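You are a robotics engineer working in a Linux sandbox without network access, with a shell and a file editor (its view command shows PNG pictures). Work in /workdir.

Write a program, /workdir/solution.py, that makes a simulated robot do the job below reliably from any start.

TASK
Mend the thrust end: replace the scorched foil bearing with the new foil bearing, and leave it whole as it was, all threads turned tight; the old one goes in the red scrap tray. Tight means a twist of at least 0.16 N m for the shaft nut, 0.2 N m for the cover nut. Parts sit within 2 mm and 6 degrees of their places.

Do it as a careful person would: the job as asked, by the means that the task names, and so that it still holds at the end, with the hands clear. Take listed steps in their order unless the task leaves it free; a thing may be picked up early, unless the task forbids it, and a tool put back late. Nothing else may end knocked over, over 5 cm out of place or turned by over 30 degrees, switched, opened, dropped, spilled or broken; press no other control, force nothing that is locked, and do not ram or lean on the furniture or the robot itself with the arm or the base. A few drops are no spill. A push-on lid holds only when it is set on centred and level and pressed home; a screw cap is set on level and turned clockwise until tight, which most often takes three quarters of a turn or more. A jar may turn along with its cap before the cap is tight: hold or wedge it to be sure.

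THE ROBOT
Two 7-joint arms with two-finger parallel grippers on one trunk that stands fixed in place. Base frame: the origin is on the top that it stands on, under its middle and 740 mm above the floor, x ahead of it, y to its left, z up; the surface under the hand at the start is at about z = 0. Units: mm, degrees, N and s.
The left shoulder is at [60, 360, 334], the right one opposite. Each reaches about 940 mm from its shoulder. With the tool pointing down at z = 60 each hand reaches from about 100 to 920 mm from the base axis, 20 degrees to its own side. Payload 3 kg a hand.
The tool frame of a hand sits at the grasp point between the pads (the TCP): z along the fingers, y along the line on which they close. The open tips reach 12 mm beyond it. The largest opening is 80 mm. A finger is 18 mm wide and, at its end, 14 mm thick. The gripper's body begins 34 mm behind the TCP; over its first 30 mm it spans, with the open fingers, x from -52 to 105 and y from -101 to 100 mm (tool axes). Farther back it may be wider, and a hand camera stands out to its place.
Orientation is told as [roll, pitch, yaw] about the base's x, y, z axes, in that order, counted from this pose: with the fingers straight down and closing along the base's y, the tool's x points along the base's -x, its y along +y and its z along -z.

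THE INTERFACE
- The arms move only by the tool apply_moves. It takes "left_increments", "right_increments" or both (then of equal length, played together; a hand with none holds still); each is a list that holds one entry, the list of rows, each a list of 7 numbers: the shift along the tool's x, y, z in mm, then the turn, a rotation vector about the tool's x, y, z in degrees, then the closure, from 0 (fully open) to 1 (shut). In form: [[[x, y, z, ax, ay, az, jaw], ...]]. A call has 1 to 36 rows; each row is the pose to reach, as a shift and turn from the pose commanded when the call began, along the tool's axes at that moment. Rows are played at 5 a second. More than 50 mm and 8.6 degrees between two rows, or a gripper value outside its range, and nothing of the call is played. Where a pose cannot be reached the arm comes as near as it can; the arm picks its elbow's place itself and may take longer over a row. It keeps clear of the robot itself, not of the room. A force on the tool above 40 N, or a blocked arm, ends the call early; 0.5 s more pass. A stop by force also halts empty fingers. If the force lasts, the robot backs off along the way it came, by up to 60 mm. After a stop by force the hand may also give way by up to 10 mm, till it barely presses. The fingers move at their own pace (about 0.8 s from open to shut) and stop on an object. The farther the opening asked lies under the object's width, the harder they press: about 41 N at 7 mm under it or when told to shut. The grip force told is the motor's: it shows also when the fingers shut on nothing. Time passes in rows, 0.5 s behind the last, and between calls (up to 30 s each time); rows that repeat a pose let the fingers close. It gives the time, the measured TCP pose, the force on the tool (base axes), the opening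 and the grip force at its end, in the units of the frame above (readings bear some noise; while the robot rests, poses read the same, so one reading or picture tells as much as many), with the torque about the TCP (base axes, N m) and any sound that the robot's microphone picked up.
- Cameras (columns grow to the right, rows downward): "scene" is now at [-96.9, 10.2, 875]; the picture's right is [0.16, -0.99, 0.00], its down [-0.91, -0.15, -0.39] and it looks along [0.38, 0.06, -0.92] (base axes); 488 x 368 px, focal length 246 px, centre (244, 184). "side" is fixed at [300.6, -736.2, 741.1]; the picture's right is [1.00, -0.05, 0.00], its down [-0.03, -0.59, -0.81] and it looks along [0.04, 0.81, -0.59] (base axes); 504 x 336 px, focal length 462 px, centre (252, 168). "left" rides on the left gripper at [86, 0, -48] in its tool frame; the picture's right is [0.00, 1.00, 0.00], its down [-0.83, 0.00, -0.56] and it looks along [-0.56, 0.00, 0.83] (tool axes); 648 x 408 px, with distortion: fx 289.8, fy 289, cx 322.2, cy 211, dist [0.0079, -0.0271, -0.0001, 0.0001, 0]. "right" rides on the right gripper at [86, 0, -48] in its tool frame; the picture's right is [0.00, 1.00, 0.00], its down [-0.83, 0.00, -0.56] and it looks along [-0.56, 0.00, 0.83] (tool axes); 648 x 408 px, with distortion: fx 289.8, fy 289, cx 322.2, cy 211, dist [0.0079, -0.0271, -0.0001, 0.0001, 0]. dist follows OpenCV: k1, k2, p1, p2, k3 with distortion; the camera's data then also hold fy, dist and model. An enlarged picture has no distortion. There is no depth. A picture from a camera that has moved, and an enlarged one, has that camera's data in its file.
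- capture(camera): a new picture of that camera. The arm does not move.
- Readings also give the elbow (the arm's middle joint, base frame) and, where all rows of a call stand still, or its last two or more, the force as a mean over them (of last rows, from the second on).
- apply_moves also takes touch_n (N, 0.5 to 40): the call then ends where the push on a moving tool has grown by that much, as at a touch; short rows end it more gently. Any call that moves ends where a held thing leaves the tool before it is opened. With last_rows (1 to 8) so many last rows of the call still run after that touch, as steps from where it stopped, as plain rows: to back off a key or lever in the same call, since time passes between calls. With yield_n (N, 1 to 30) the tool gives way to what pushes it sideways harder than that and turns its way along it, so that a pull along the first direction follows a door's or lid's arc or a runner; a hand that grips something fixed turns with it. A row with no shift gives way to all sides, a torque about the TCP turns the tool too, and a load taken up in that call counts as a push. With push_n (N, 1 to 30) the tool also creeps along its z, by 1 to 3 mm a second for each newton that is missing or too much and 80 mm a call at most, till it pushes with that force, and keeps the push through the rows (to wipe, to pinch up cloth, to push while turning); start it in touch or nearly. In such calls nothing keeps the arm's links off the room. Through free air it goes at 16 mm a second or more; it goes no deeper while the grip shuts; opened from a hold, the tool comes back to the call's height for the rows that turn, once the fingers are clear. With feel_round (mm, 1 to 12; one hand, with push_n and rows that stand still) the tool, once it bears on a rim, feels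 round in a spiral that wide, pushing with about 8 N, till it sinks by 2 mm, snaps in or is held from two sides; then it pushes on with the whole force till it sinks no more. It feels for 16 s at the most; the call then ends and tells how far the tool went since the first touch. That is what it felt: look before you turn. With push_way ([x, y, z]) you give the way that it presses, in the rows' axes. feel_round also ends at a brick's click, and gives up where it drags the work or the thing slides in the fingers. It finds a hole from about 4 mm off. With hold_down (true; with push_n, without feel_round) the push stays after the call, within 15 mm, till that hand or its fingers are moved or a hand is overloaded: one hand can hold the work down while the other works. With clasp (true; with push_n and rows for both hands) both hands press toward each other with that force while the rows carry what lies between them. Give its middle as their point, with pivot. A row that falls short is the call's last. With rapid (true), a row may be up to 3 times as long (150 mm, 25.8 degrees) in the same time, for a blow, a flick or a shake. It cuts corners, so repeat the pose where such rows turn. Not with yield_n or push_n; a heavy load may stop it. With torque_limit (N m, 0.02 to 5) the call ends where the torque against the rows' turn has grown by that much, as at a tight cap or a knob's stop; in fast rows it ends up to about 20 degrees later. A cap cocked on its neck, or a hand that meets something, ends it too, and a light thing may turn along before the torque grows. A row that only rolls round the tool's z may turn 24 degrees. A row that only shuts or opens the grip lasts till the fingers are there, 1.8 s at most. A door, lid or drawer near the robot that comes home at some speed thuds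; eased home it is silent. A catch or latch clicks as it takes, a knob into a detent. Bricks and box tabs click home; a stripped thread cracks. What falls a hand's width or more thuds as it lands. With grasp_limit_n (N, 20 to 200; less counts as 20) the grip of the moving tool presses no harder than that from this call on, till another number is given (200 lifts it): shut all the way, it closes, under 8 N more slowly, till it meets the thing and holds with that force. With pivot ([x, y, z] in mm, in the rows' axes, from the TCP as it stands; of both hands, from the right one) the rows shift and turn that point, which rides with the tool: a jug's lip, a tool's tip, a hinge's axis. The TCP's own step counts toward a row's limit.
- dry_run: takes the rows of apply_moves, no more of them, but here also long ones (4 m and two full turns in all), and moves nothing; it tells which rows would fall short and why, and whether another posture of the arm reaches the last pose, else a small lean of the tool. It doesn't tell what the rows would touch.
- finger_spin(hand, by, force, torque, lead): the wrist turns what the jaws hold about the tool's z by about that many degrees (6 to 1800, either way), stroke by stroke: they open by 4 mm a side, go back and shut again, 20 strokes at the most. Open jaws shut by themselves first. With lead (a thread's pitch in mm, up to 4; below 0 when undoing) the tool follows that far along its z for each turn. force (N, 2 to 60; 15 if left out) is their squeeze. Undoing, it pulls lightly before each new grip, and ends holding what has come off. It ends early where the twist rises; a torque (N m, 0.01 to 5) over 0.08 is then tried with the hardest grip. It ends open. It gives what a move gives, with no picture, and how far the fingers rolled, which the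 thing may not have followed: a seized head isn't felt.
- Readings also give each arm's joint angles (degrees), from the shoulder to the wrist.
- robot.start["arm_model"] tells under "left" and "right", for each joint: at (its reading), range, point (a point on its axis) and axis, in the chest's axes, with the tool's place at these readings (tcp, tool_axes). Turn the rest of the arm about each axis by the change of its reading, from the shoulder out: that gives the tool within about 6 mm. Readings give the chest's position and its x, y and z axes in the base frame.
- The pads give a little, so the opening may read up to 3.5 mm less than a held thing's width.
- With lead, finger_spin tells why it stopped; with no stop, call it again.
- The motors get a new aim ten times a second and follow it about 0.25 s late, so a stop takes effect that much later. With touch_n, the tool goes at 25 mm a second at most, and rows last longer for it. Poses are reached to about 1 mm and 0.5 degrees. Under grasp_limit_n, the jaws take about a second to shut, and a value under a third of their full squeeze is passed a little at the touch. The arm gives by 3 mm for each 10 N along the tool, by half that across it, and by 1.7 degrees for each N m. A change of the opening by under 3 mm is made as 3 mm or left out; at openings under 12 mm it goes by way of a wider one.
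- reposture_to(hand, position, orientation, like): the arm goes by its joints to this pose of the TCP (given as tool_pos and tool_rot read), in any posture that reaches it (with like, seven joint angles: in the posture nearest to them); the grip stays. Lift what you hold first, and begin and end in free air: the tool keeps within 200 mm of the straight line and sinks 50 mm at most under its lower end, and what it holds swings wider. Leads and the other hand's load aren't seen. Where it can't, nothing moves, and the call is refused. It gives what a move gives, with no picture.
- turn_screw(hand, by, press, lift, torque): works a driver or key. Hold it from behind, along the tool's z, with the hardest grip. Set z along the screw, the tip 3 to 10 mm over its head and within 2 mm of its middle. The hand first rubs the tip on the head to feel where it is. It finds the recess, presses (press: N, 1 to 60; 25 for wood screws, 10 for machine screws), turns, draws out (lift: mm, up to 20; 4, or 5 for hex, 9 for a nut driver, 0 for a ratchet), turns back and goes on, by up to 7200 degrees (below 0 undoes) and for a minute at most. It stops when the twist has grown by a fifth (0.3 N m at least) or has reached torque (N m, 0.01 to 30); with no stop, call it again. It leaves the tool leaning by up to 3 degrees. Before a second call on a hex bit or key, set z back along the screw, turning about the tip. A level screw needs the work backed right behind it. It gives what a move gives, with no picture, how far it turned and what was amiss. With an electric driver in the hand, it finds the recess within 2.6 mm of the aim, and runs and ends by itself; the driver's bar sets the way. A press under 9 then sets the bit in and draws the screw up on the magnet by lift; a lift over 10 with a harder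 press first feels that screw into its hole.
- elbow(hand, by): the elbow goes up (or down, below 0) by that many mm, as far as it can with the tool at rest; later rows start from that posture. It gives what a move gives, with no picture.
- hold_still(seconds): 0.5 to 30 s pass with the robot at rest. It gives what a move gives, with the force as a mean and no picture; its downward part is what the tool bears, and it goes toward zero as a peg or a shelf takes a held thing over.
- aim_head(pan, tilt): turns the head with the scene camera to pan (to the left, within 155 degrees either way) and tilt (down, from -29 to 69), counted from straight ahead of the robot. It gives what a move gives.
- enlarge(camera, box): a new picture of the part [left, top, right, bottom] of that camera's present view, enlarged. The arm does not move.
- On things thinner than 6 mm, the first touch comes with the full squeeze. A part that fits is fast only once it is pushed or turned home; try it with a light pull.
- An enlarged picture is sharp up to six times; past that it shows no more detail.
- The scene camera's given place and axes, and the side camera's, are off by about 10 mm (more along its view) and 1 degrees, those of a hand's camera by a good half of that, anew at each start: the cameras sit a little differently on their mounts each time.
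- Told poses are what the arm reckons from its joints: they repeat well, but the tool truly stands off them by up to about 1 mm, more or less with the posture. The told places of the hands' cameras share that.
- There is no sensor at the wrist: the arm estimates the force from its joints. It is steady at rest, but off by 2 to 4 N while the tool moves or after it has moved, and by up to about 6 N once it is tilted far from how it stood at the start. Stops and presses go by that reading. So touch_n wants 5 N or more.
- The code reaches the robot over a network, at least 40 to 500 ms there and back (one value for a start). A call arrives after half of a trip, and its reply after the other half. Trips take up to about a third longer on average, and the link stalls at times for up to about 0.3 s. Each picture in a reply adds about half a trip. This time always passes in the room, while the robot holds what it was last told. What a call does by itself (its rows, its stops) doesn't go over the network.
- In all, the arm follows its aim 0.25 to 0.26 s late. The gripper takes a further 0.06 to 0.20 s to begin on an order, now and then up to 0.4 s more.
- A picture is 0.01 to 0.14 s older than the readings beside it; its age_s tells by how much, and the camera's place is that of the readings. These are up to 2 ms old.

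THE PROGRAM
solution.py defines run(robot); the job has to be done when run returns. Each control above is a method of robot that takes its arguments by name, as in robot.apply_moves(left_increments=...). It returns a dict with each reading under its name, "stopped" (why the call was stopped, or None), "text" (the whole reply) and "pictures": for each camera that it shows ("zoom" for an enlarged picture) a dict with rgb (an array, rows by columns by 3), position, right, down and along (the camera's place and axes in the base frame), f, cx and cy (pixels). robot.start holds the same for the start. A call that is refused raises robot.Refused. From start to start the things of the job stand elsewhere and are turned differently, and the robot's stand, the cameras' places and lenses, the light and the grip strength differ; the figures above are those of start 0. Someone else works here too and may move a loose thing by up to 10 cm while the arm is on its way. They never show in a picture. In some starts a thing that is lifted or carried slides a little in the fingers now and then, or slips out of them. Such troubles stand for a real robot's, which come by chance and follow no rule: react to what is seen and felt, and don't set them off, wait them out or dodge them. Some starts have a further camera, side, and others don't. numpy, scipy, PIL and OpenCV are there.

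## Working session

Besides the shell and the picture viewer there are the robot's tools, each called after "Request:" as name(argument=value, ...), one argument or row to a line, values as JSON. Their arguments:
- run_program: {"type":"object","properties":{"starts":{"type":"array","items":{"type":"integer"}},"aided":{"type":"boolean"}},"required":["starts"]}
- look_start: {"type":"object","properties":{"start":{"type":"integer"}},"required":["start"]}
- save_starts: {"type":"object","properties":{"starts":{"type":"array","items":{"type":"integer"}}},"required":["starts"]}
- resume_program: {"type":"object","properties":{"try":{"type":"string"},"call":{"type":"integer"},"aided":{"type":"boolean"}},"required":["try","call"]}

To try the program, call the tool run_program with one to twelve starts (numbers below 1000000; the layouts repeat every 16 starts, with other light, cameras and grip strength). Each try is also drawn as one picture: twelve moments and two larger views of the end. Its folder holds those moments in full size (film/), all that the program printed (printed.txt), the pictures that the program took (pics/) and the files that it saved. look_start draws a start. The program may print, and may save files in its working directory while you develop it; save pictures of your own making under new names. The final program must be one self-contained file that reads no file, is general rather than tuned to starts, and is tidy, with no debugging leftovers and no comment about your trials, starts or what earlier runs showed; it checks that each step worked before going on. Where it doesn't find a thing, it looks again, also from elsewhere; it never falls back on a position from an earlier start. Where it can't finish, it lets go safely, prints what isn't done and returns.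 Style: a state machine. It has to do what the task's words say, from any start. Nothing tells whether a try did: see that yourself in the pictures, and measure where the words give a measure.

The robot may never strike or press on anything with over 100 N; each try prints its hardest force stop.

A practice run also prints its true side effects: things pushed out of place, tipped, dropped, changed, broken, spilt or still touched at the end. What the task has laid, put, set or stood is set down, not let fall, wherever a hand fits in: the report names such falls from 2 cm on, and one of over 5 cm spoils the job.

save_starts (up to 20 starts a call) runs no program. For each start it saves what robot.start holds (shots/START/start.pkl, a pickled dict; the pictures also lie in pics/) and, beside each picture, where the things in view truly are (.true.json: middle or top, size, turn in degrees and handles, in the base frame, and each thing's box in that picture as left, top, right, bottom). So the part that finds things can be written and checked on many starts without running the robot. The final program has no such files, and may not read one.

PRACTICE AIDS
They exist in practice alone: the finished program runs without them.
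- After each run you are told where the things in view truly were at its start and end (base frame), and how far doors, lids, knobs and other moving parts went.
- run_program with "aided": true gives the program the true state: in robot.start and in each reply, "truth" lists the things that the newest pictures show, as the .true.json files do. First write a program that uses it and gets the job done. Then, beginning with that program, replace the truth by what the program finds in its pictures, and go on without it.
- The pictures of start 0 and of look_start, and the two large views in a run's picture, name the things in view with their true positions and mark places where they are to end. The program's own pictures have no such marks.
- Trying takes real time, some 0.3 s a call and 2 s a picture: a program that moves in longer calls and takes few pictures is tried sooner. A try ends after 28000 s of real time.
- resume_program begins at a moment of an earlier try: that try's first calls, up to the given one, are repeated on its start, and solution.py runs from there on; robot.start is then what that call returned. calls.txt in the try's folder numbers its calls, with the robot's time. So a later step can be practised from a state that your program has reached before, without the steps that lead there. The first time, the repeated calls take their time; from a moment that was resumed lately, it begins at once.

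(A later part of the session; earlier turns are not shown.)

View /workdir/pics/scenes.png

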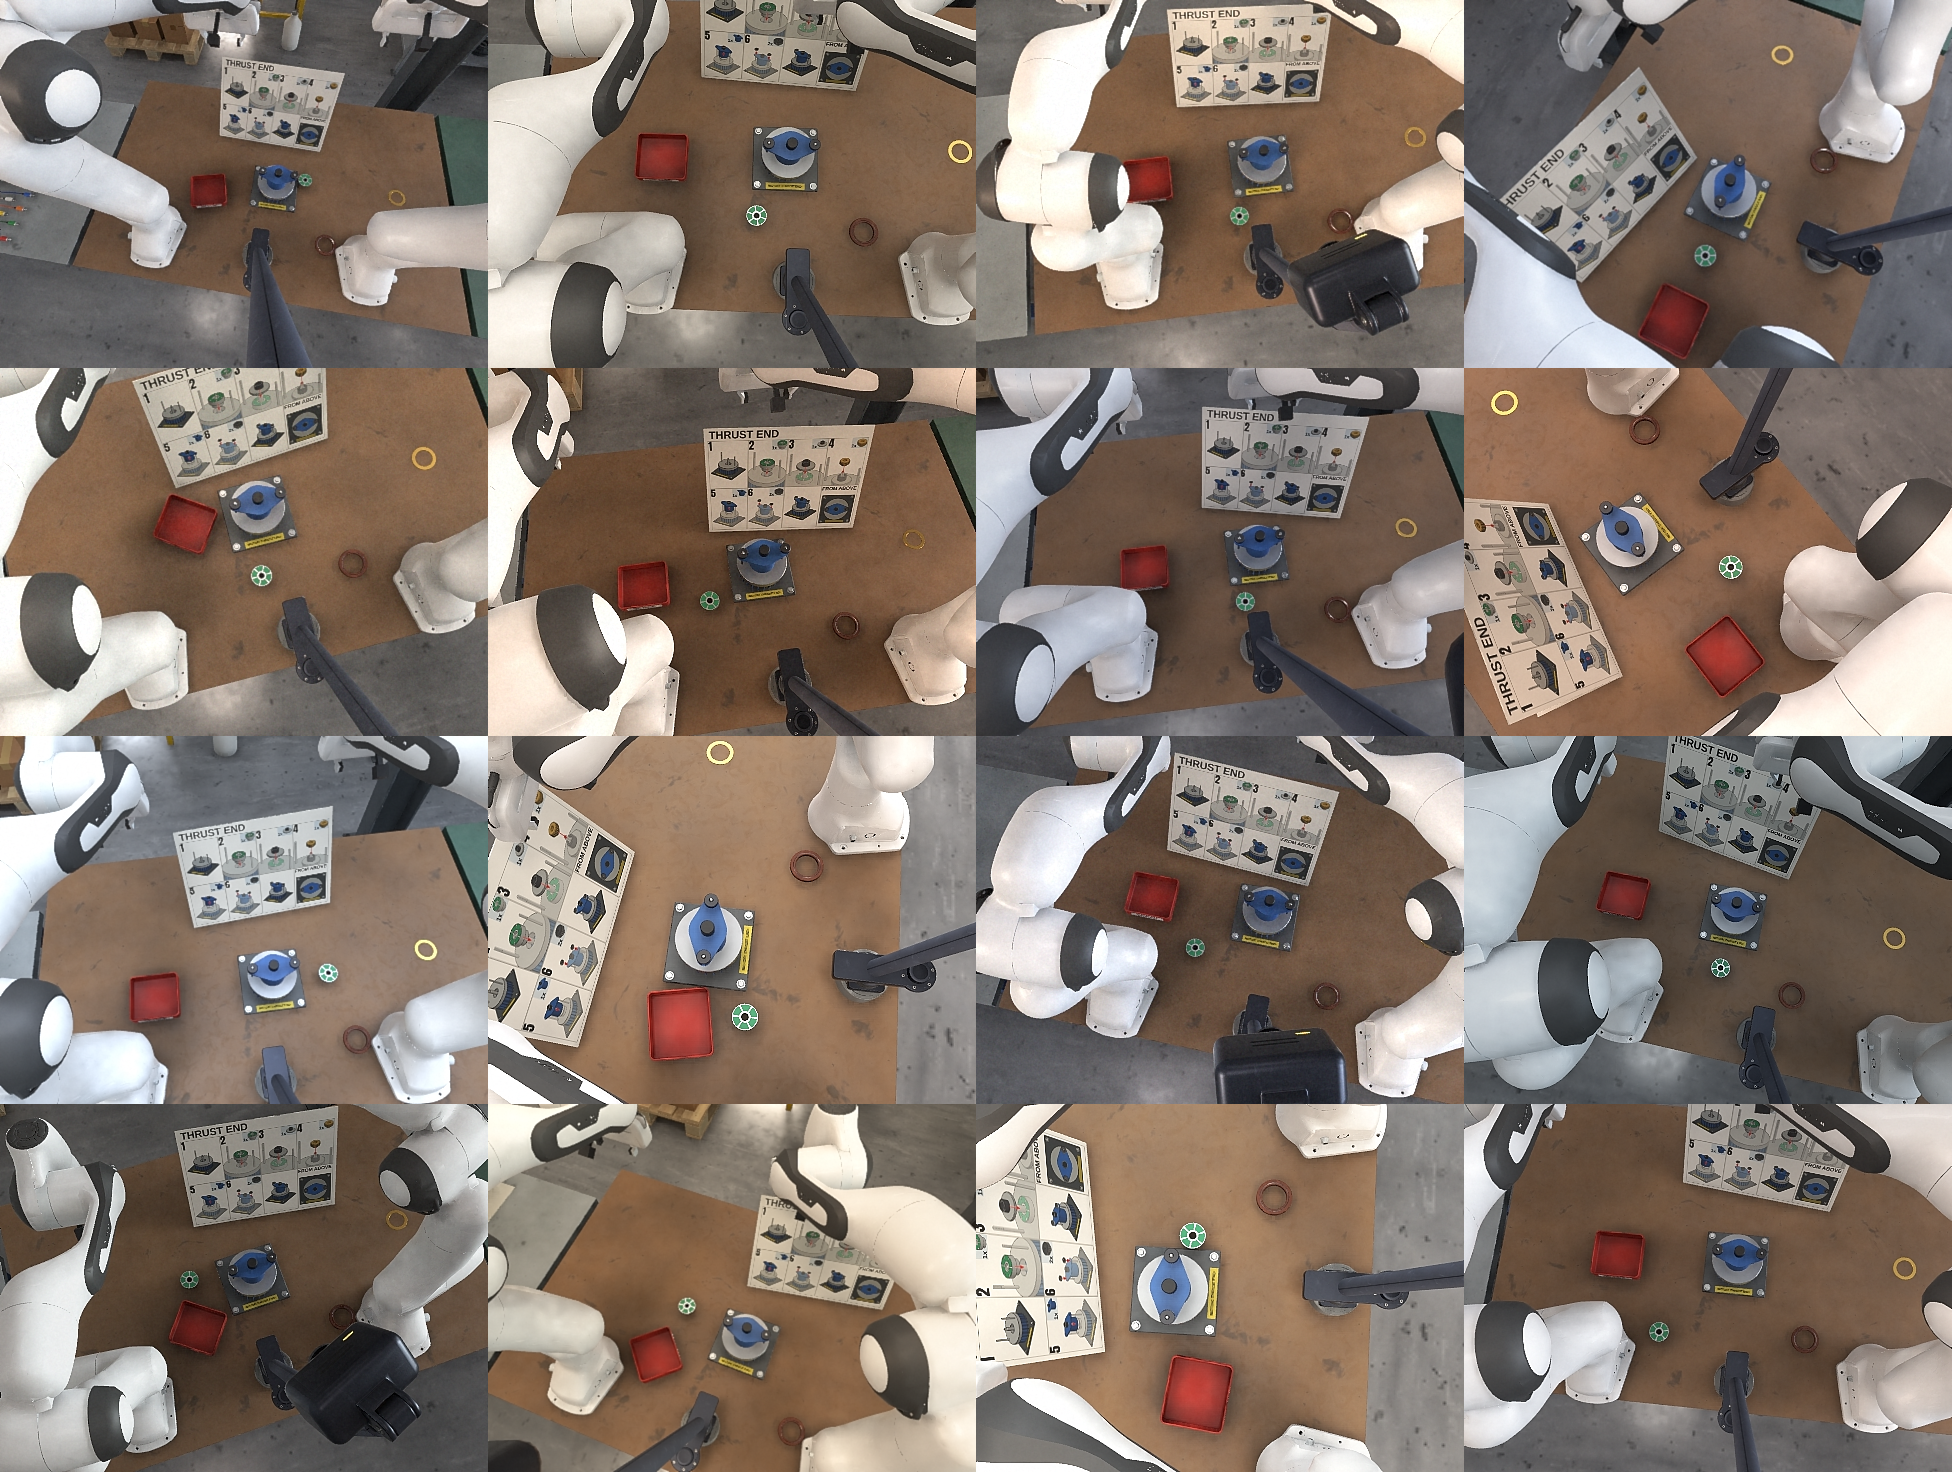

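```bash
cd /workdir; cat > solution.py <<'E'
import numpy as np, cv2
from scipy.spatial.transform import Rotation as Rot
R0=np.diag([-1.,1.,-1.])
def rot(rpy): return Rot.from_euler('xyz',rpy,degrees=True).as_matrix()@R0
def run(robot):
    print([m for m in dir(robot) if not m.startswith('_')])
    s=robot.start
    r=robot.enlarge(camera='scene',box=[215,50,350,155])
    print(r['text']); print({k:(v if k!='rgb' else v.shape) for k,v in r['pictures']['zoom'].items()})
    r=robot.enlarge(camera='scene',box=[240,155,320,215])
    r=robot.enlarge(camera='side',box=[150,170,280,310])
    for b in ([0,20,130,160],[100,20,240,230],[220,20,370,230],[0,90,130,230]):
        r=robot.enlarge(camera='left',box=b)
        print(r['text']); print({k:(v if k!='rgb' else v.shape) for k,v in r['pictures']['zoom'].items()})
    for b in ([400,0,648,180],[410,70,520,180],[500,70,610,180]):
        r=robot.enlarge(camera='right',box=b)
    r=robot.capture(camera='left'); print(r['text'])
    r=robot.apply_moves(left_increments=[[[10,0,0,0,0,0,0]]]); print(r['text']); print(r.keys(), r['pictures'].keys())
    r=robot.dry_run(left_increments=[[[200,0,300,0,0,90,0]]]); print(r)
E
```

```text
(no output)
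```

Request:
run_program(
  starts=[0],
  aided=true,
)

```text
start 0: the program ran to its end; ended at 2 s after 13 calls; force stops 0; side effects: none; picture: runs/003_start0/film.png
truly, at the start (base frame, mm): new foil bearing middle [301.0, -140.0, 15.0], turned 56.0 degrees; thrust cover middle [260.0, -30.0, 110.0], turned -90.0 degrees; cover nut middle [260.0, 23.0, 135.0], turned -90.0 degrees; cover nut middle [260.0, -83.0, 135.0], turned -90.0 degrees; thrust scrap top [205.0, 213.0, 4.0], turned -76.0 degrees; leaflet middle [552.0, 11.0, 133.0], turned -92.0 degrees
truly, at the end (base frame, mm): new foil bearing middle [301.0, -140.0, 15.0], turned 56.0 degrees; thrust cover middle [260.0, -30.0, 110.0], turned -90.0 degrees; cover nut middle [260.0, 23.0, 135.0], turned -90.0 degrees; cover nut middle [260.0, -83.0, 135.0], turned -90.0 degrees; thrust scrap top [205.0, 213.0, 4.0], turned -76.0 degrees; leaflet middle [552.0, 11.0, 133.0], turned -92.0 degrees
.023, 'rgb': (411, 648, 3)}
2.77 times; it has an f, cx and cy of its own
{'position': array([456.9, 190.3, 431.2]), 'right': array([ 1.e-04,  1.e+00, -4.e-04]), 'down': array([8.263e-01, 1.000e-04, 5.632e-01]), 'along': array([ 5.632e-01, -4.000e-04, -8.263e-01]), 'f': 802.7, 'cx': 1063.0, 'cy': 355.7, 'age_s': 0.046, 'rgb': (411, 648, 3)}
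taken
time_s: 1.9
left_tool_pos: [532.5, 190.3, 383.5]
left_tool_rot: [0.0, 0.0, 0.1]
left_contact_force: [-0.1, -0.4, 0.5]
left_ft_torque: [0.33, 0.12, 0.0]
left_gripper_width: 79.9
left_grip_force: 0.2
left_joint angles: [13.7, -9.9, 5.7, 122.1, 1.1, 67.7, 19.0]
left_elbow: [84.2, 346.0, 659.0]
right_tool_pos: [555.7, -298.6, 419.3]
right_tool_rot: [0.0, 0.0, 0.0]
right_contact_force: [0.1, 0.1, 0.1]
right_ft_torque: [0.0, 0.02, 0.01]
right_gripper_width: 79.9
right_grip_force: 0.1
right_joint angles: [4.3, -11.1, 2.5, 118.1, 0.5, 73.0, 6.6]
right_elbow: [80.0, -354.9, 659.9]
left joints allow a turn about the tool's z of: [230.0, -100.0]
chest position: [-0.0, 0.0, 334.1]
chest axes: [[1.0, 0.0, 0.0], [0.0, 1.0, 0.0], [0.0, 0.0, 1.0]]
head pan, tilt: [9.2, 67.1]
dict_keys(['stopped', 'text', 'time_s', 'left_tool_pos', 'left_tool_rot', 'left_contact_force', 'left_ft_torque', 'left_gripper_width', 'left_grip_force', 'left_joint angles', 'left_elbow', 'right_tool_pos', 'right_tool_rot', 'right_contact_force', 'right_ft_torque', 'right_gripper_width', 'right_grip_force', 'right_joint angles', 'right_elbow', "left joints allow a turn about the tool's z of", 'chest position', 'chest axes', 'head pan, tilt', 'truth', 'pictures']) dict_keys([])
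{'stopped': None, 'text': 'every row is in reach', 'every row is in reach': '', 'truth': [{'name': 'new foil bearing', 'centre': [301.0, -140.0, 15.0], 'size': [50.0, 50.0, 30.0], 'yaw': 56.0, 'tilt': 0, 'foot_top_z': [0.0, 30.0]}, {'name': 'thrust cover', 'centre': [260.0, -30.0, 110.0], 'size': [132.0, 70.0, 80.0], 'yaw': -90.0, 'tilt': 0, 'foot_top_z': [70.0, 150.0]}, {'name': 'cover nut', 'centre': [260.0, 23.0, 135.0], 'size': [26.0, 26.0, 15.0], 'yaw': -90.0, 'tilt': 0, 'foot_top_z': [128.0, 143.0]}, {'name': 'cover nut', 'centre': [260.0, -83.0, 135.0], 'size': [26.0, 26.0, 15.0], 'yaw': -90.0, 'tilt': 0, 'foot_top_z': [128.0, 143.0]}, {'name': 'thrust scrap', 'top': [205.0, 213.0, 4.0], 'size': [124.0, 114.0], 'yaw': -76.0}, {'name': 'leaflet', 'centre': [552.0, 11.0, 133.0], 'size': [420.0, 193.0, 265.0], 'yaw': -92.0, 'tilt': 0, 'foot_top_z': [0.0, 265.0]}], 'pictures': {}}
```

```bash
cd /workdir; ls -R runs/003_start0; head -c 1500 runs/003_start0/printed.txt; cat runs/003_start0/calls.txt; python3 - <<'E'
import cv2,glob,numpy as np
fs=sorted(glob.glob('runs/003_start0/pics/*zoom*.png'))
ims=[cv2.imread(f) for f in fs]
print([(f,i.shape) for f,i in zip(fs,ims)])
def pad(i):
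    o=np.zeros((650,650,3),np.uint8); o[:i.shape[0],:i.shape[1]]=i; return o
ims=[pad(i if k<3 else i[::-1,::-1]) for k,i in enumerate(ims)]
cv2.imwrite('pics/a.png',np.hstack(ims[:3]))
cv2.imwrite('pics/b.png',np.vstack([np.hstack(ims[3:6]),np.hstack(ims[7:10])]))
E
```

```text
runs/003_start0:
calls.txt
film
film.png
pics
printed.txt
solution.py

runs/003_start0/film:
00_0s.png
01_0s.png
02_0s.png
03_0s.png
04_0s.png
05_0s.png
06_2s.png
07_2s.png
08_2s.png
09_2s.png
10_2s.png
11_2s.png

runs/003_start0/pics:
000_left.json
000_left.png
000_right.json
000_right.png
000_scene.json
000_scene.png
000_side.json
000_side.png
001_zoom.json
001_zoom.png
002_zoom.json
002_zoom.png
003_zoom.json
003_zoom.png
004_zoom.json
004_zoom.png
005_zoom.json
005_zoom.png
006_zoom.json
006_zoom.png
007_zoom.json
007_zoom.png
008_zoom.json
008_zoom.png
009_zoom.json
009_zoom.png
010_zoom.json
010_zoom.png
011_left.json
011_left.png
['Refused', 'start']
3.50 times; it has an f, cx and cy of its own
{'position': array([-96.9,  10.2, 875. ]), 'right': array([ 0.1599, -0.9871,  0.    ]), 'down': array([-0.9094, -0.1473, -0.389 ]), 'along': array([ 0.384 ,  0.0622, -0.9212]), 'f': 863.9, 'cx': 109.1, 'cy': 469.6, 'age_s': 0.017, 'rgb': (368, 488, 3)}
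2.55 times; it has an f, cx and cy of its own
{'position': array([456.9, 190.3, 431.2]), 'right': array([-0.e+00,  1.e+00, -4.e-04]), 'down': array([8.264e-01, 3.000e-04, 5.632e-01]), 'along': array([ 5.632e-01, -4.000e-04, -8.264e-01]), 'f': 738.2, 'cx': 1024.8, 'cy': 541.2, 'age_s': 0.041, 'rgb': (411, 648, 3)}
1.91 times; it has an f, cx and cy of its own
{'position': array([456.9, 190.3, 431.2]), 'right': array([-0.e+00,  1.e+00, -4.e-04]), 'down': array([8.263e-01, 2.000e-04, 5.632e-01]), 'along': array([ 5.632e-01, -4.000e-04, -8.264e-01]), 'f': 553.3, 'cx': 619.4, 'cy': 373.9, 'age_s': 0.04, 'rgb': (411, 648, 3)}
1.94 times; it has an f, cx and cy of its own
{'position': array([456.9, 190.3, 431.2]), 'right': array([-0.e+00,  1.e+00, -4.e-04]), 'down': array([8.263e-01, 2.000e-04, 5.632e-01]), 'along': array([ 5.632e-01, -4.000e-04, -8.263e-01]), 'f': 563.2, 'cx': 377.2, 'cy': 373.5, 'age_s': 0.023, 'rgb': (411, 648, 3)}
2.77 times; it has an f, cx and cy of its own
{'position': array([456.9, 190.3, 431.2]), 'right': array([ 1.e-04,  1.e+00, -4.e-04]), 'down': array([8.263e-01, 1.000e-04, 5.632e-01]), 'along': array([ 5.632e-01, -4.000e-04, -8.263e-01]), 1 0.1 s enlarge
2 0.2 s enlarge
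3 0.3 s enlarge
4 0.3 s enlarge
5 0.5 s enlarge
6 0.6 s enlarge
7 0.7 s enlarge
8 0.8 s enlarge
9 0.9 s enlarge
10 1.0 s enlarge
11 1.1 s capture
12 1.9 s apply_moves
13 1.9 s dry_run
[('runs/003_start0/pics/001_zoom.png', (368, 488, 3)), ('runs/003_start0/pics/002_zoom.png', (368, 488, 3)), ('runs/003_start0/pics/003_zoom.png', (336, 504, 3)), ('runs/003_start0/pics/004_zoom.png', (411, 648, 3)), ('runs/003_start0/pics/005_zoom.png', (411, 648, 3)), ('runs/003_start0/pics/006_zoom.png', (411, 648, 3)), ('runs/003_start0/pics/007_zoom.png', (411, 648, 3)), ('runs/003_start0/pics/008_zoom.png', (411, 648, 3)), ('runs/003_start0/pics/009_zoom.png', (411, 648, 3)), ('runs/003_start0/pics/010_zoom.png', (411, 648, 3))]
```

View /workdir/pics/a.png

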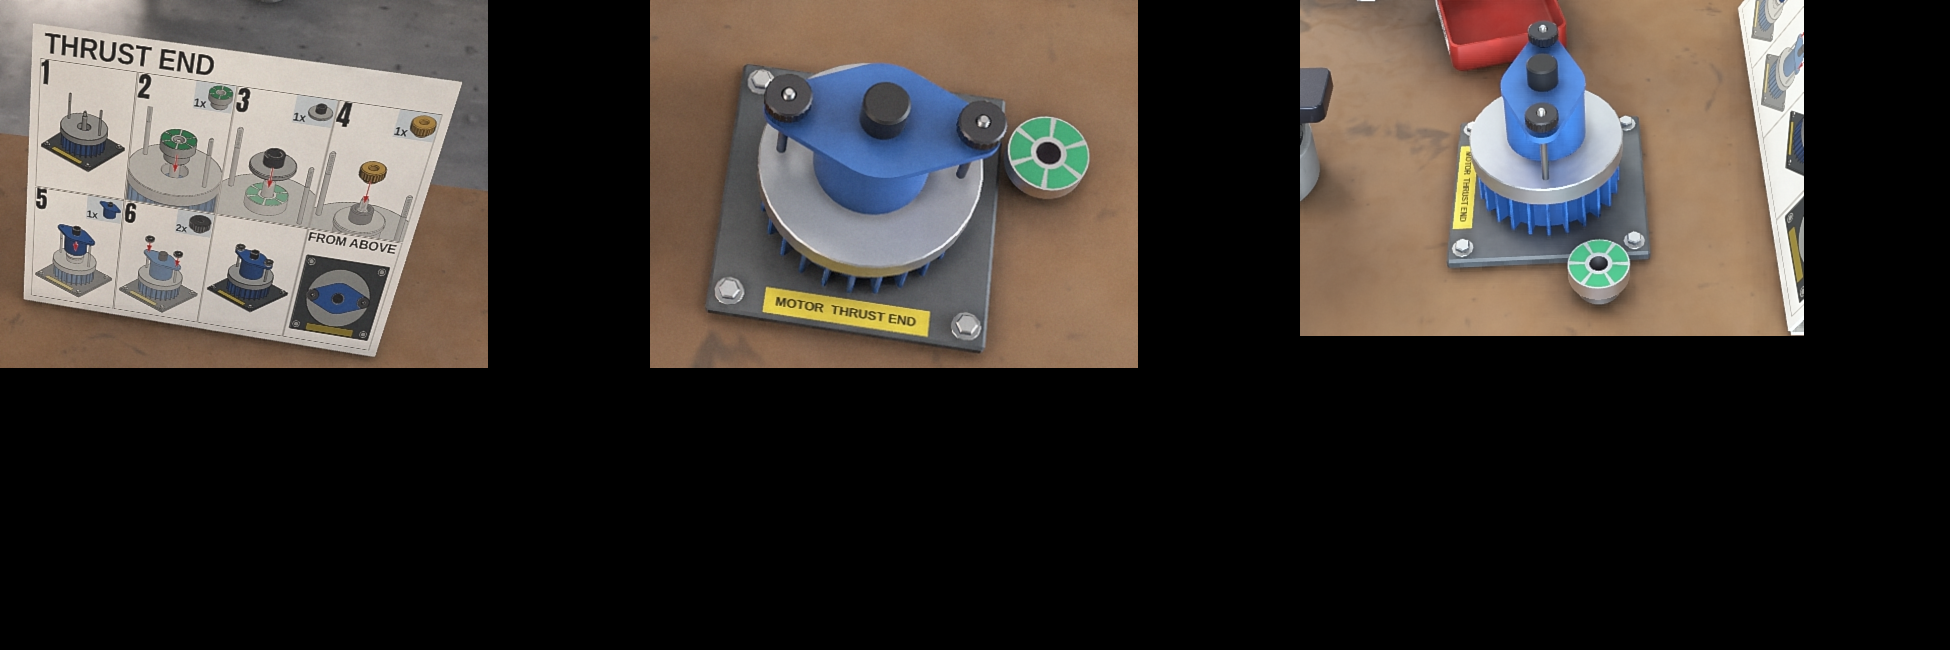

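View /workdir/pics/b.png

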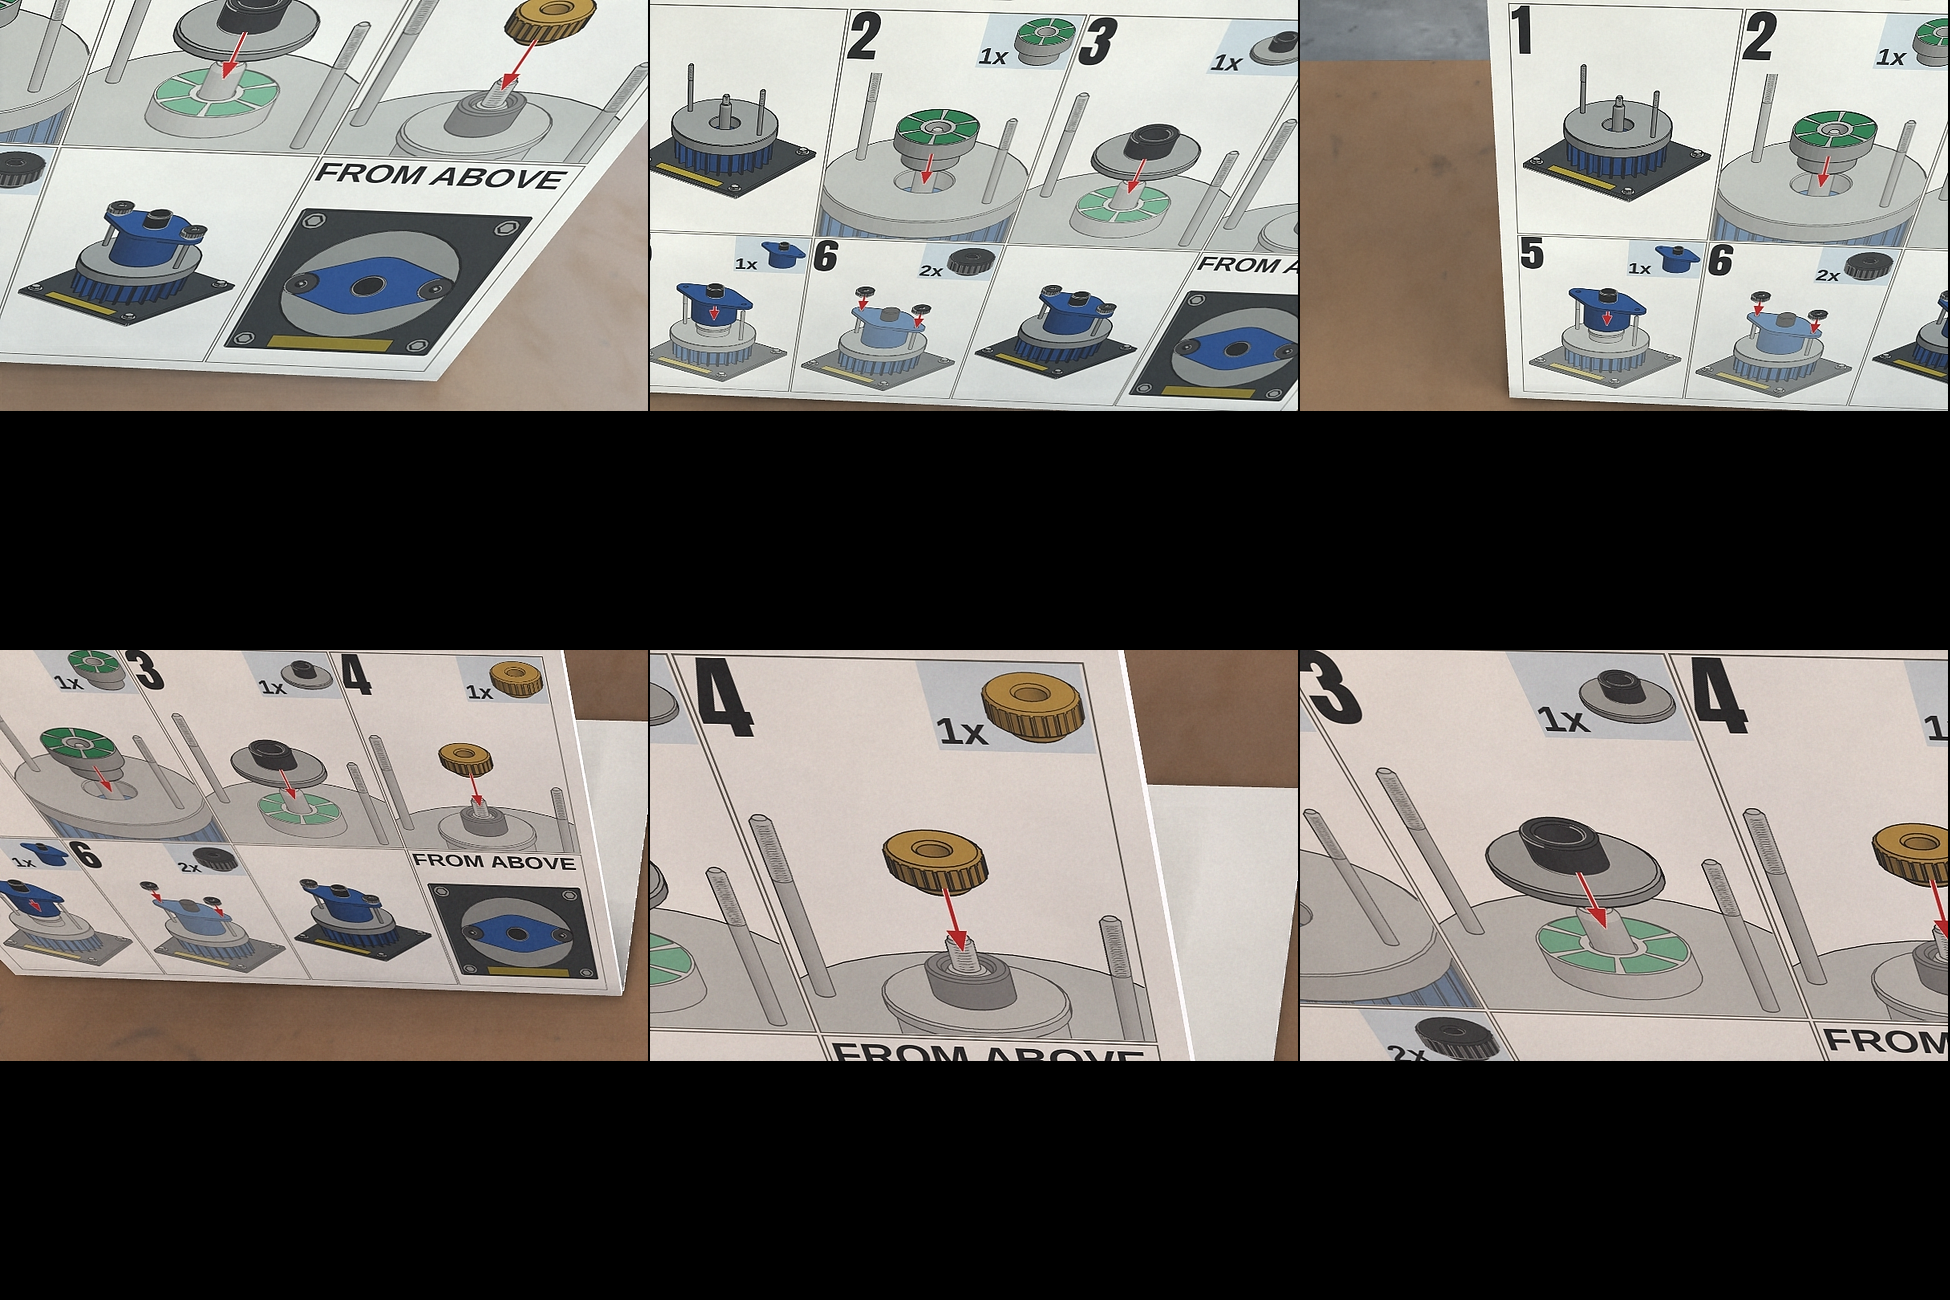

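```bash
mkdir -p /workdir/dev; cd /workdir/dev; cat > xlib.py <<'E'
import numpy as np, cv2, pickle, re
from scipy.spatial.transform import Rotation as Rot
np.set_printoptions(precision=2,suppress=True,linewidth=150)
R0=np.diag([-1.,1.,-1.])
def rot(rpy): return Rot.from_euler('xyz',rpy,degrees=True).as_matrix()@R0
def yawR(y): return rot([0,0,y])
def short(r,h):
    return f"t={r['time_s']} p={r[h+'_tool_pos']} r={r[h+'_tool_rot']} F={r[h+'_contact_force']} T={r[h+'_ft_torque']} w={r[h+'_gripper_width']} g={r[h+'_grip_force']} stop={r['stopped']}"
def extra(r):
    return [l for l in r['text'].split('\n') if not re.match(r'(time_s|left_|right_|chest|head pan|left joints|right joints)',l)]
class Arm:
    def __init__(s,robot,h,jaw=None):
        s.robot,s.h=robot,h
        s.sync(robot.start)
        s.jaw=1-robot.start[h+'_gripper_width']/80 if jaw is None else jaw
        s.jaw=min(1,max(0,s.jaw))
    def read(s,r):
        s.r=r; s.mp=np.array(r[s.h+'_tool_pos']); s.mR=rot(r[s.h+'_tool_rot'])
    def sync(s,r):
        s.read(r); s.p=s.mp.copy(); s.R=s.mR.copy()
    def rows(s,p,R,jaw,step,astep):
        d=s.R.T@(np.array(p,float)-s.p); rv=Rot.from_matrix(s.R.T@R).as_rotvec(degrees=True)
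        n=int(max(1,np.ceil(np.linalg.norm(d)/step),np.ceil(np.linalg.norm(rv)/astep)))
        return [[*map(float,d*k/n),*map(float,rv*k/n),float(jaw)] for k in range(1,n+1)]
    def go(s,p=None,R=None,w=None,step=40,astep=8,hold=0,tag='',**kw):
        p=s.p if p is None else np.array(p,float); R=s.R if R is None else R
        if w is not None: s.jaw=1-w/80
        rows=s.rows(p,R,s.jaw,step,astep); rows+= [rows[-1]]*hold
        r=s.robot.apply_moves(**{s.h+'_increments':[rows]},**kw)
        if r['stopped'] or 'push_n' in kw or 'yield_n' in kw: s.sync(r)
        else: s.read(r); s.p,s.R=p,R
        print(tag,'go',s.h,p,short(r,s.h),extra(r))
        return r
    def call(s,name,**kw):
        r=getattr(s.robot,name)(**kw); s.read(r) if s.h+'_tool_pos' in r else None
        print(name,kw,short(r,s.h) if s.h+'_tool_pos' in r else '',extra(r)); return r
    def zoom(s,P,half=50,cam=None):
        c=s.mp+s.mR@np.array([86,0,-48.]); v=s.mR.T@(np.array(P)-c)
        z=v@[-.5632,0,.8264]; u=322.2+289.8*v[1]/z; w=211+289*(v@[-.8264,0,-.5632])/z
        hw=half; hh=half*408/648
        u=np.clip(u,hw,648-hw); w=np.clip(w,hh,408-hh)
        return s.robot.enlarge(camera=s.h,box=[int(u-hw),int(w-hh),int(u+hw),int(w+hh)])
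def truth(r,name):
    return [t for t in r['truth'] if name in t['name']]
def tr(r):
    for t in r.get('truth',[]):
        if t['name'] not in('leaflet','thrust scrap'): print('     T',t['name'],t.get('centre'),t['size'],t['yaw'],t.get('tilt'),t.get('foot_top_z'))
E
cat > e1.py <<'E'
def run(robot):
    a=Arm(robot,'right'); l=Arm(robot,'left')
    l.go([450,450,420],yawR(0))
    a.go([260,-83,380],yawR(0))
    a.go([260,-30,260]); robot.capture(camera='right')
    a.go([260,-30,200]); robot.capture(camera='right'); a.zoom([260,-83,140],60)
    a.go([260,-83,180],yawR(0),w=50);  robot.capture(camera='right'); a.zoom([260,-83,140],60)
    a.go([260,-83,141],step=20,hold=2);  robot.capture(camera='right')
    robot.enlarge(camera='side',box=[150,150,280,260])
    r=a.go(w=0,hold=3,grasp_limit_n=25)
    r=a.call('finger_spin',hand='right',by=-720,lead=-1.0,torque=0.6); tr(r)
    robot.capture(camera='right')
    robot.enlarge(camera='side',box=[150,150,280,260])
    r=a.call('finger_spin',hand='right',by=-1800,lead=-1.0,torque=0.6); tr(r)
    robot.capture(camera='right')
    robot.enlarge(camera='side',box=[150,150,280,260])
E
cat > /workdir/dev/mk.sh <<'E'
#!/bin/bash
cd /workdir/dev; cat "$@" > ../solution.py
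E
chmod +x mk.sh; ./mk.sh xlib.py e1.py
cat > /workdir/dev/mont.py <<'E'
import sys,cv2,glob,numpy as np,os
# usage: mont.py out cols width files...
out,cols,W=sys.argv[1],int(sys.argv[2]),int(sys.argv[3])
ims=[]
H=int(W*411/648)
for f in sys.argv[4:]:
    i=cv2.imread(f); k=min(W/i.shape[1],H/i.shape[0]); i=cv2.resize(i,None,fx=k,fy=k,interpolation=cv2.INTER_AREA)
    o=np.zeros((H+2,W+2,3),np.uint8); o[:i.shape[0],:i.shape[1]]=i[:H+2,:W+2]
    cv2.putText(o,os.path.basename(f)[:-4],(3,14),0,0.5,(0,255,255),1); ims.append(o)
while len(ims)%cols: ims.append(np.zeros_like(ims[0]))
cv2.imwrite('/workdir/pics/'+out,np.vstack([np.hstack(ims[r:r+cols]) for r in range(0,len(ims),cols)]))
E
```

```text
(no output)
```

Request:
run_program(
  starts=[0],
  aided=true,
)

```text
start 0: the program ran to its end; ended at 140 s after 20 calls; force stops 1, the hardest at 70 N; side effects: none; picture: runs/004_start0/film.png
truly, at the start (base frame, mm): new foil bearing middle [301.0, -140.0, 15.0], turned 56.0 degrees; thrust cover middle [260.0, -30.0, 110.0], turned -90.0 degrees; cover nut middle [260.0, 23.0, 135.0], turned -90.0 degrees; cover nut middle [260.0, -83.0, 135.0], turned -90.0 degrees; thrust scrap top [205.0, 213.0, 4.0], turned -76.0 degrees; leaflet middle [552.0, 11.0, 133.0], turned -92.0 degrees
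truly, at the end (base frame, mm): new foil bearing middle [301.0, -140.0, 15.0], turned 56.0 degrees; thrust cover middle [260.0, -30.0, 110.0], turned -90.0 degrees; cover nut middle [260.0, 23.0, 135.0], turned -90.0 degrees; cover nut middle [260.0, -83.0, 140.0], turned 147.0 degrees; thrust scrap top [205.0, 213.0, 4.0], turned -76.0 degrees; size fifty lip seal middle [75.0, -230.0, 5.0], turned -79.0 degrees; leaflet middle [552.0, 11.0, 133.0], turned -92.0 degrees; red scrap tray middle [205.0, 213.0, 18.0], turned -76.0 degrees; size forty-five shim middle [295.0, -490.0, 1.0], turned 81.0 degrees
.1 p=[260.2, -83.2, 180.4] r=[0.1, 0.0, 0.1] F=[1.7, 0.8, 0.0] T=[-0.16, 0.4, -0.01] w=50.0 g=0.0 stop=None []
 go right [260. -83. 141.] t=10.6 p=[260.3, -83.1, 144.2] r=[0.1, 0.0, 0.1] F=[2.2, -1.2, 1.8] T=[-0.01, 0.33, -0.03] w=50.0 g=0.1 stop=stopped in row 4 (right hand): the force on the tool passed its limit at 70 N (the readings are from after the stop); the commanded pose is now the measured one ['stops so far: 1, the hardest at 70 N', 'stopped in row 4 (right hand): the force on the tool passed its limit at 70 N (the readings are from after the stop); the commanded pose is now the measured one']
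 go right [260.3 -83.1 144.2] t=13.1 p=[260.4, -82.7, 144.3] r=[0.1, 0.0, 0.1] F=[2.9, -0.7, 0.4] T=[-0.05, 0.31, -0.12] w=25.2 g=23.9 stop=None ['stops so far: 1, the hardest at 70 N']
finger_spin {'hand': 'right', 'by': -720, 'lead': -1.0, 'torque': 0.6} t=64.5 p=[260.0, -82.8, 146.1] r=[0.9, 0.1, 179.8] F=[0.2, 0.2, 1.6] T=[-0.06, 0.09, -0.04] w=40.1 g=0.1 stop=None ['stops so far: 1, the hardest at 70 N', 'fingers rolled: -720.0', 'strokes: 5']
     T new foil bearing [301.0, -140.0, 15.0] [50.0, 50.0, 30.0] 56.0 0 [0.0, 30.0]
     T thrust cover [260.0, -30.0, 110.0] [132.0, 70.0, 80.0] -90.0 0 [70.0, 150.0]
     T cover nut [260.0, 23.0, 135.0] [26.0, 26.0, 15.0] -90.0 0 [128.0, 143.0]
     T cover nut [260.0, -83.0, 137.0] [26.0, 26.0, 15.0] -103.0 0 [130.0, 145.0]
     T size fifty lip seal [75.0, -230.0, 5.0] [72.0, 72.0, 9.0] -79.0 0 [0.0, 9.0]
     T red scrap tray [205.0, 213.0, 18.0] [130.0, 120.0, 35.0] -76.0 0 [0.0, 35.0]
     T size forty-five shim [295.0, -490.0, 1.0] [63.0, 63.0, 2.0] 81.0 0 [0.0, 2.0]
finger_spin {'hand': 'right', 'by': -1800, 'lead': -1.0, 'torque': 0.6} t=139.4 p=[259.7, -82.9, 148.4] r=[0.6, -0.3, -109.5] F=[1.3, 1.6, 0.3] T=[-0.26, 0.21, 0.0] w=39.1 g=0.1 stop=None ['stops so far: 1, the hardest at 70 N', 'fingers rolled: -970.0', 'strokes: 6']
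     T new foil bearing [301.0, -140.0, 15.0] [50.0, 50.0, 30.0] 56.0 0 [0.0, 30.0]
     T thrust cover [260.0, -30.0, 110.0] [132.0, 70.0, 80.0] -90.0 0 [70.0, 150.0]
     T cover nut [260.0, 23.0, 135.0] [26.0, 26.0, 15.0] -90.0 0 [128.0, 143.0]
     T cover nut [260.0, -83.0, 140.0] [26.0, 26.0, 15.0] 147.0 0 [133.0, 148.0]
     T size fifty lip seal [75.0, -230.0, 5.0] [72.0, 72.0, 9.0] -79.0 0 [0.0, 9.0]
     T red scrap tray [205.0, 213.0, 18.0] [130.0, 120.0, 35.0] -76.0 0 [0.0, 35.0]
     T size forty-five shim [295.0, -490.0, 1.0] [63.0, 63.0, 2.0] 81.0 0 [0.0, 2.0]
```

```bash
cd /workdir; head -8 runs/004_start0/printed.txt; ls runs/004_start0/pics/*.png; python3 dev/mont.py a.png 3 648 $(ls runs/004_start0/pics/*.png | grep -v 000_)
```

```text
 go left [450. 450. 420.] t=2.7 p=[450.4, 449.2, 420.7] r=[0.0, 0.0, 0.0] F=[-1.1, 0.1, 1.8] T=[0.04, 0.07, 0.02] w=79.9 g=0.2 stop=None []
 go right [260. -83. 380.] t=5.4 p=[260.0, -83.3, 380.0] r=[0.0, 0.0, 0.0] F=[-0.2, 0.1, -0.9] T=[-0.07, 0.03, 0.05] w=79.9 g=0.1 stop=None []
 go right [260. -30. 260.] t=6.8 p=[259.3, -29.3, 260.5] r=[-0.1, 0.0, 0.1] F=[0.9, 0.9, 0.4] T=[-0.16, 0.2, 0.03] w=79.9 g=0.1 stop=None []
 go right [260. -30. 200.] t=7.8 p=[260.2, -30.2, 200.3] r=[0.0, 0.1, 0.0] F=[1.0, 0.1, 0.1] T=[0.0, 0.13, 0.09] w=79.9 g=0.1 stop=None []
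 go right [260. -83. 180.] t=9.1 p=[260.2, -83.2, 180.4] r=[0.1, 0.0, 0.1] F=[1.7, 0.8, 0.0] T=[-0.16, 0.4, -0.01] w=50.0 g=0.0 stop=None []
 go right [260. -83. 141.] t=10.6 p=[260.3, -83.1, 144.2] r=[0.1, 0.0, 0.1] F=[2.2, -1.2, 1.8] T=[-0.01, 0.33, -0.03] w=50.0 g=0.1 stop=stopped in row 4 (right hand): the force on the tool passed its limit at 70 N (the readings are from after the stop); the commanded pose is now the measured one ['stops so far: 1, the hardest at 70 N', 'stopped in row 4 (right hand): the force on the tool passed its limit at 70 N (the readings are from after the stop); the commanded pose is now the measured one']
 go right [260.3 -83.1 144.2] t=13.1 p=[260.4, -82.7, 144.3] r=[0.1, 0.0, 0.1] F=[2.9, -0.7, 0.4] T=[-0.05, 0.31, -0.12] w=25.2 g=23.9 stop=None ['stops so far: 1, the hardest at 70 N']
finger_spin {'hand': 'right', 'by': -720, 'lead': -1.0, 'torque': 0.6} t=64.5 p=[260.0, -82.8, 146.1] r=[0.9, 0.1, 179.8] F=[0.2, 0.2, 1.6] T=[-0.06, 0.09, -0.04] w=40.1 g=0.1 stop=None ['stops so far: 1, the hardest at 70 N', 'fingers rolled: -720.0', 'strokes: 5']
runs/004_start0/pics/000_left.png
runs/004_start0/pics/000_right.png
runs/004_start0/pics/000_scene.png
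runs/004_start0/pics/000_side.png
runs/004_start0/pics/005_right.png
runs/004_start0/pics/007_right.png
runs/004_start0/pics/008_zoom.png
runs/004_start0/pics/010_right.png
runs/004_start0/pics/011_zoom.png
runs/004_start0/pics/014_right.png
runs/004_start0/pics/015_zoom.png
runs/004_start0/pics/019_right.png
runs/004_start0/pics/020_zoom.png
runs/004_start0/pics/023_right.png
runs/004_start0/pics/024_zoom.png
```

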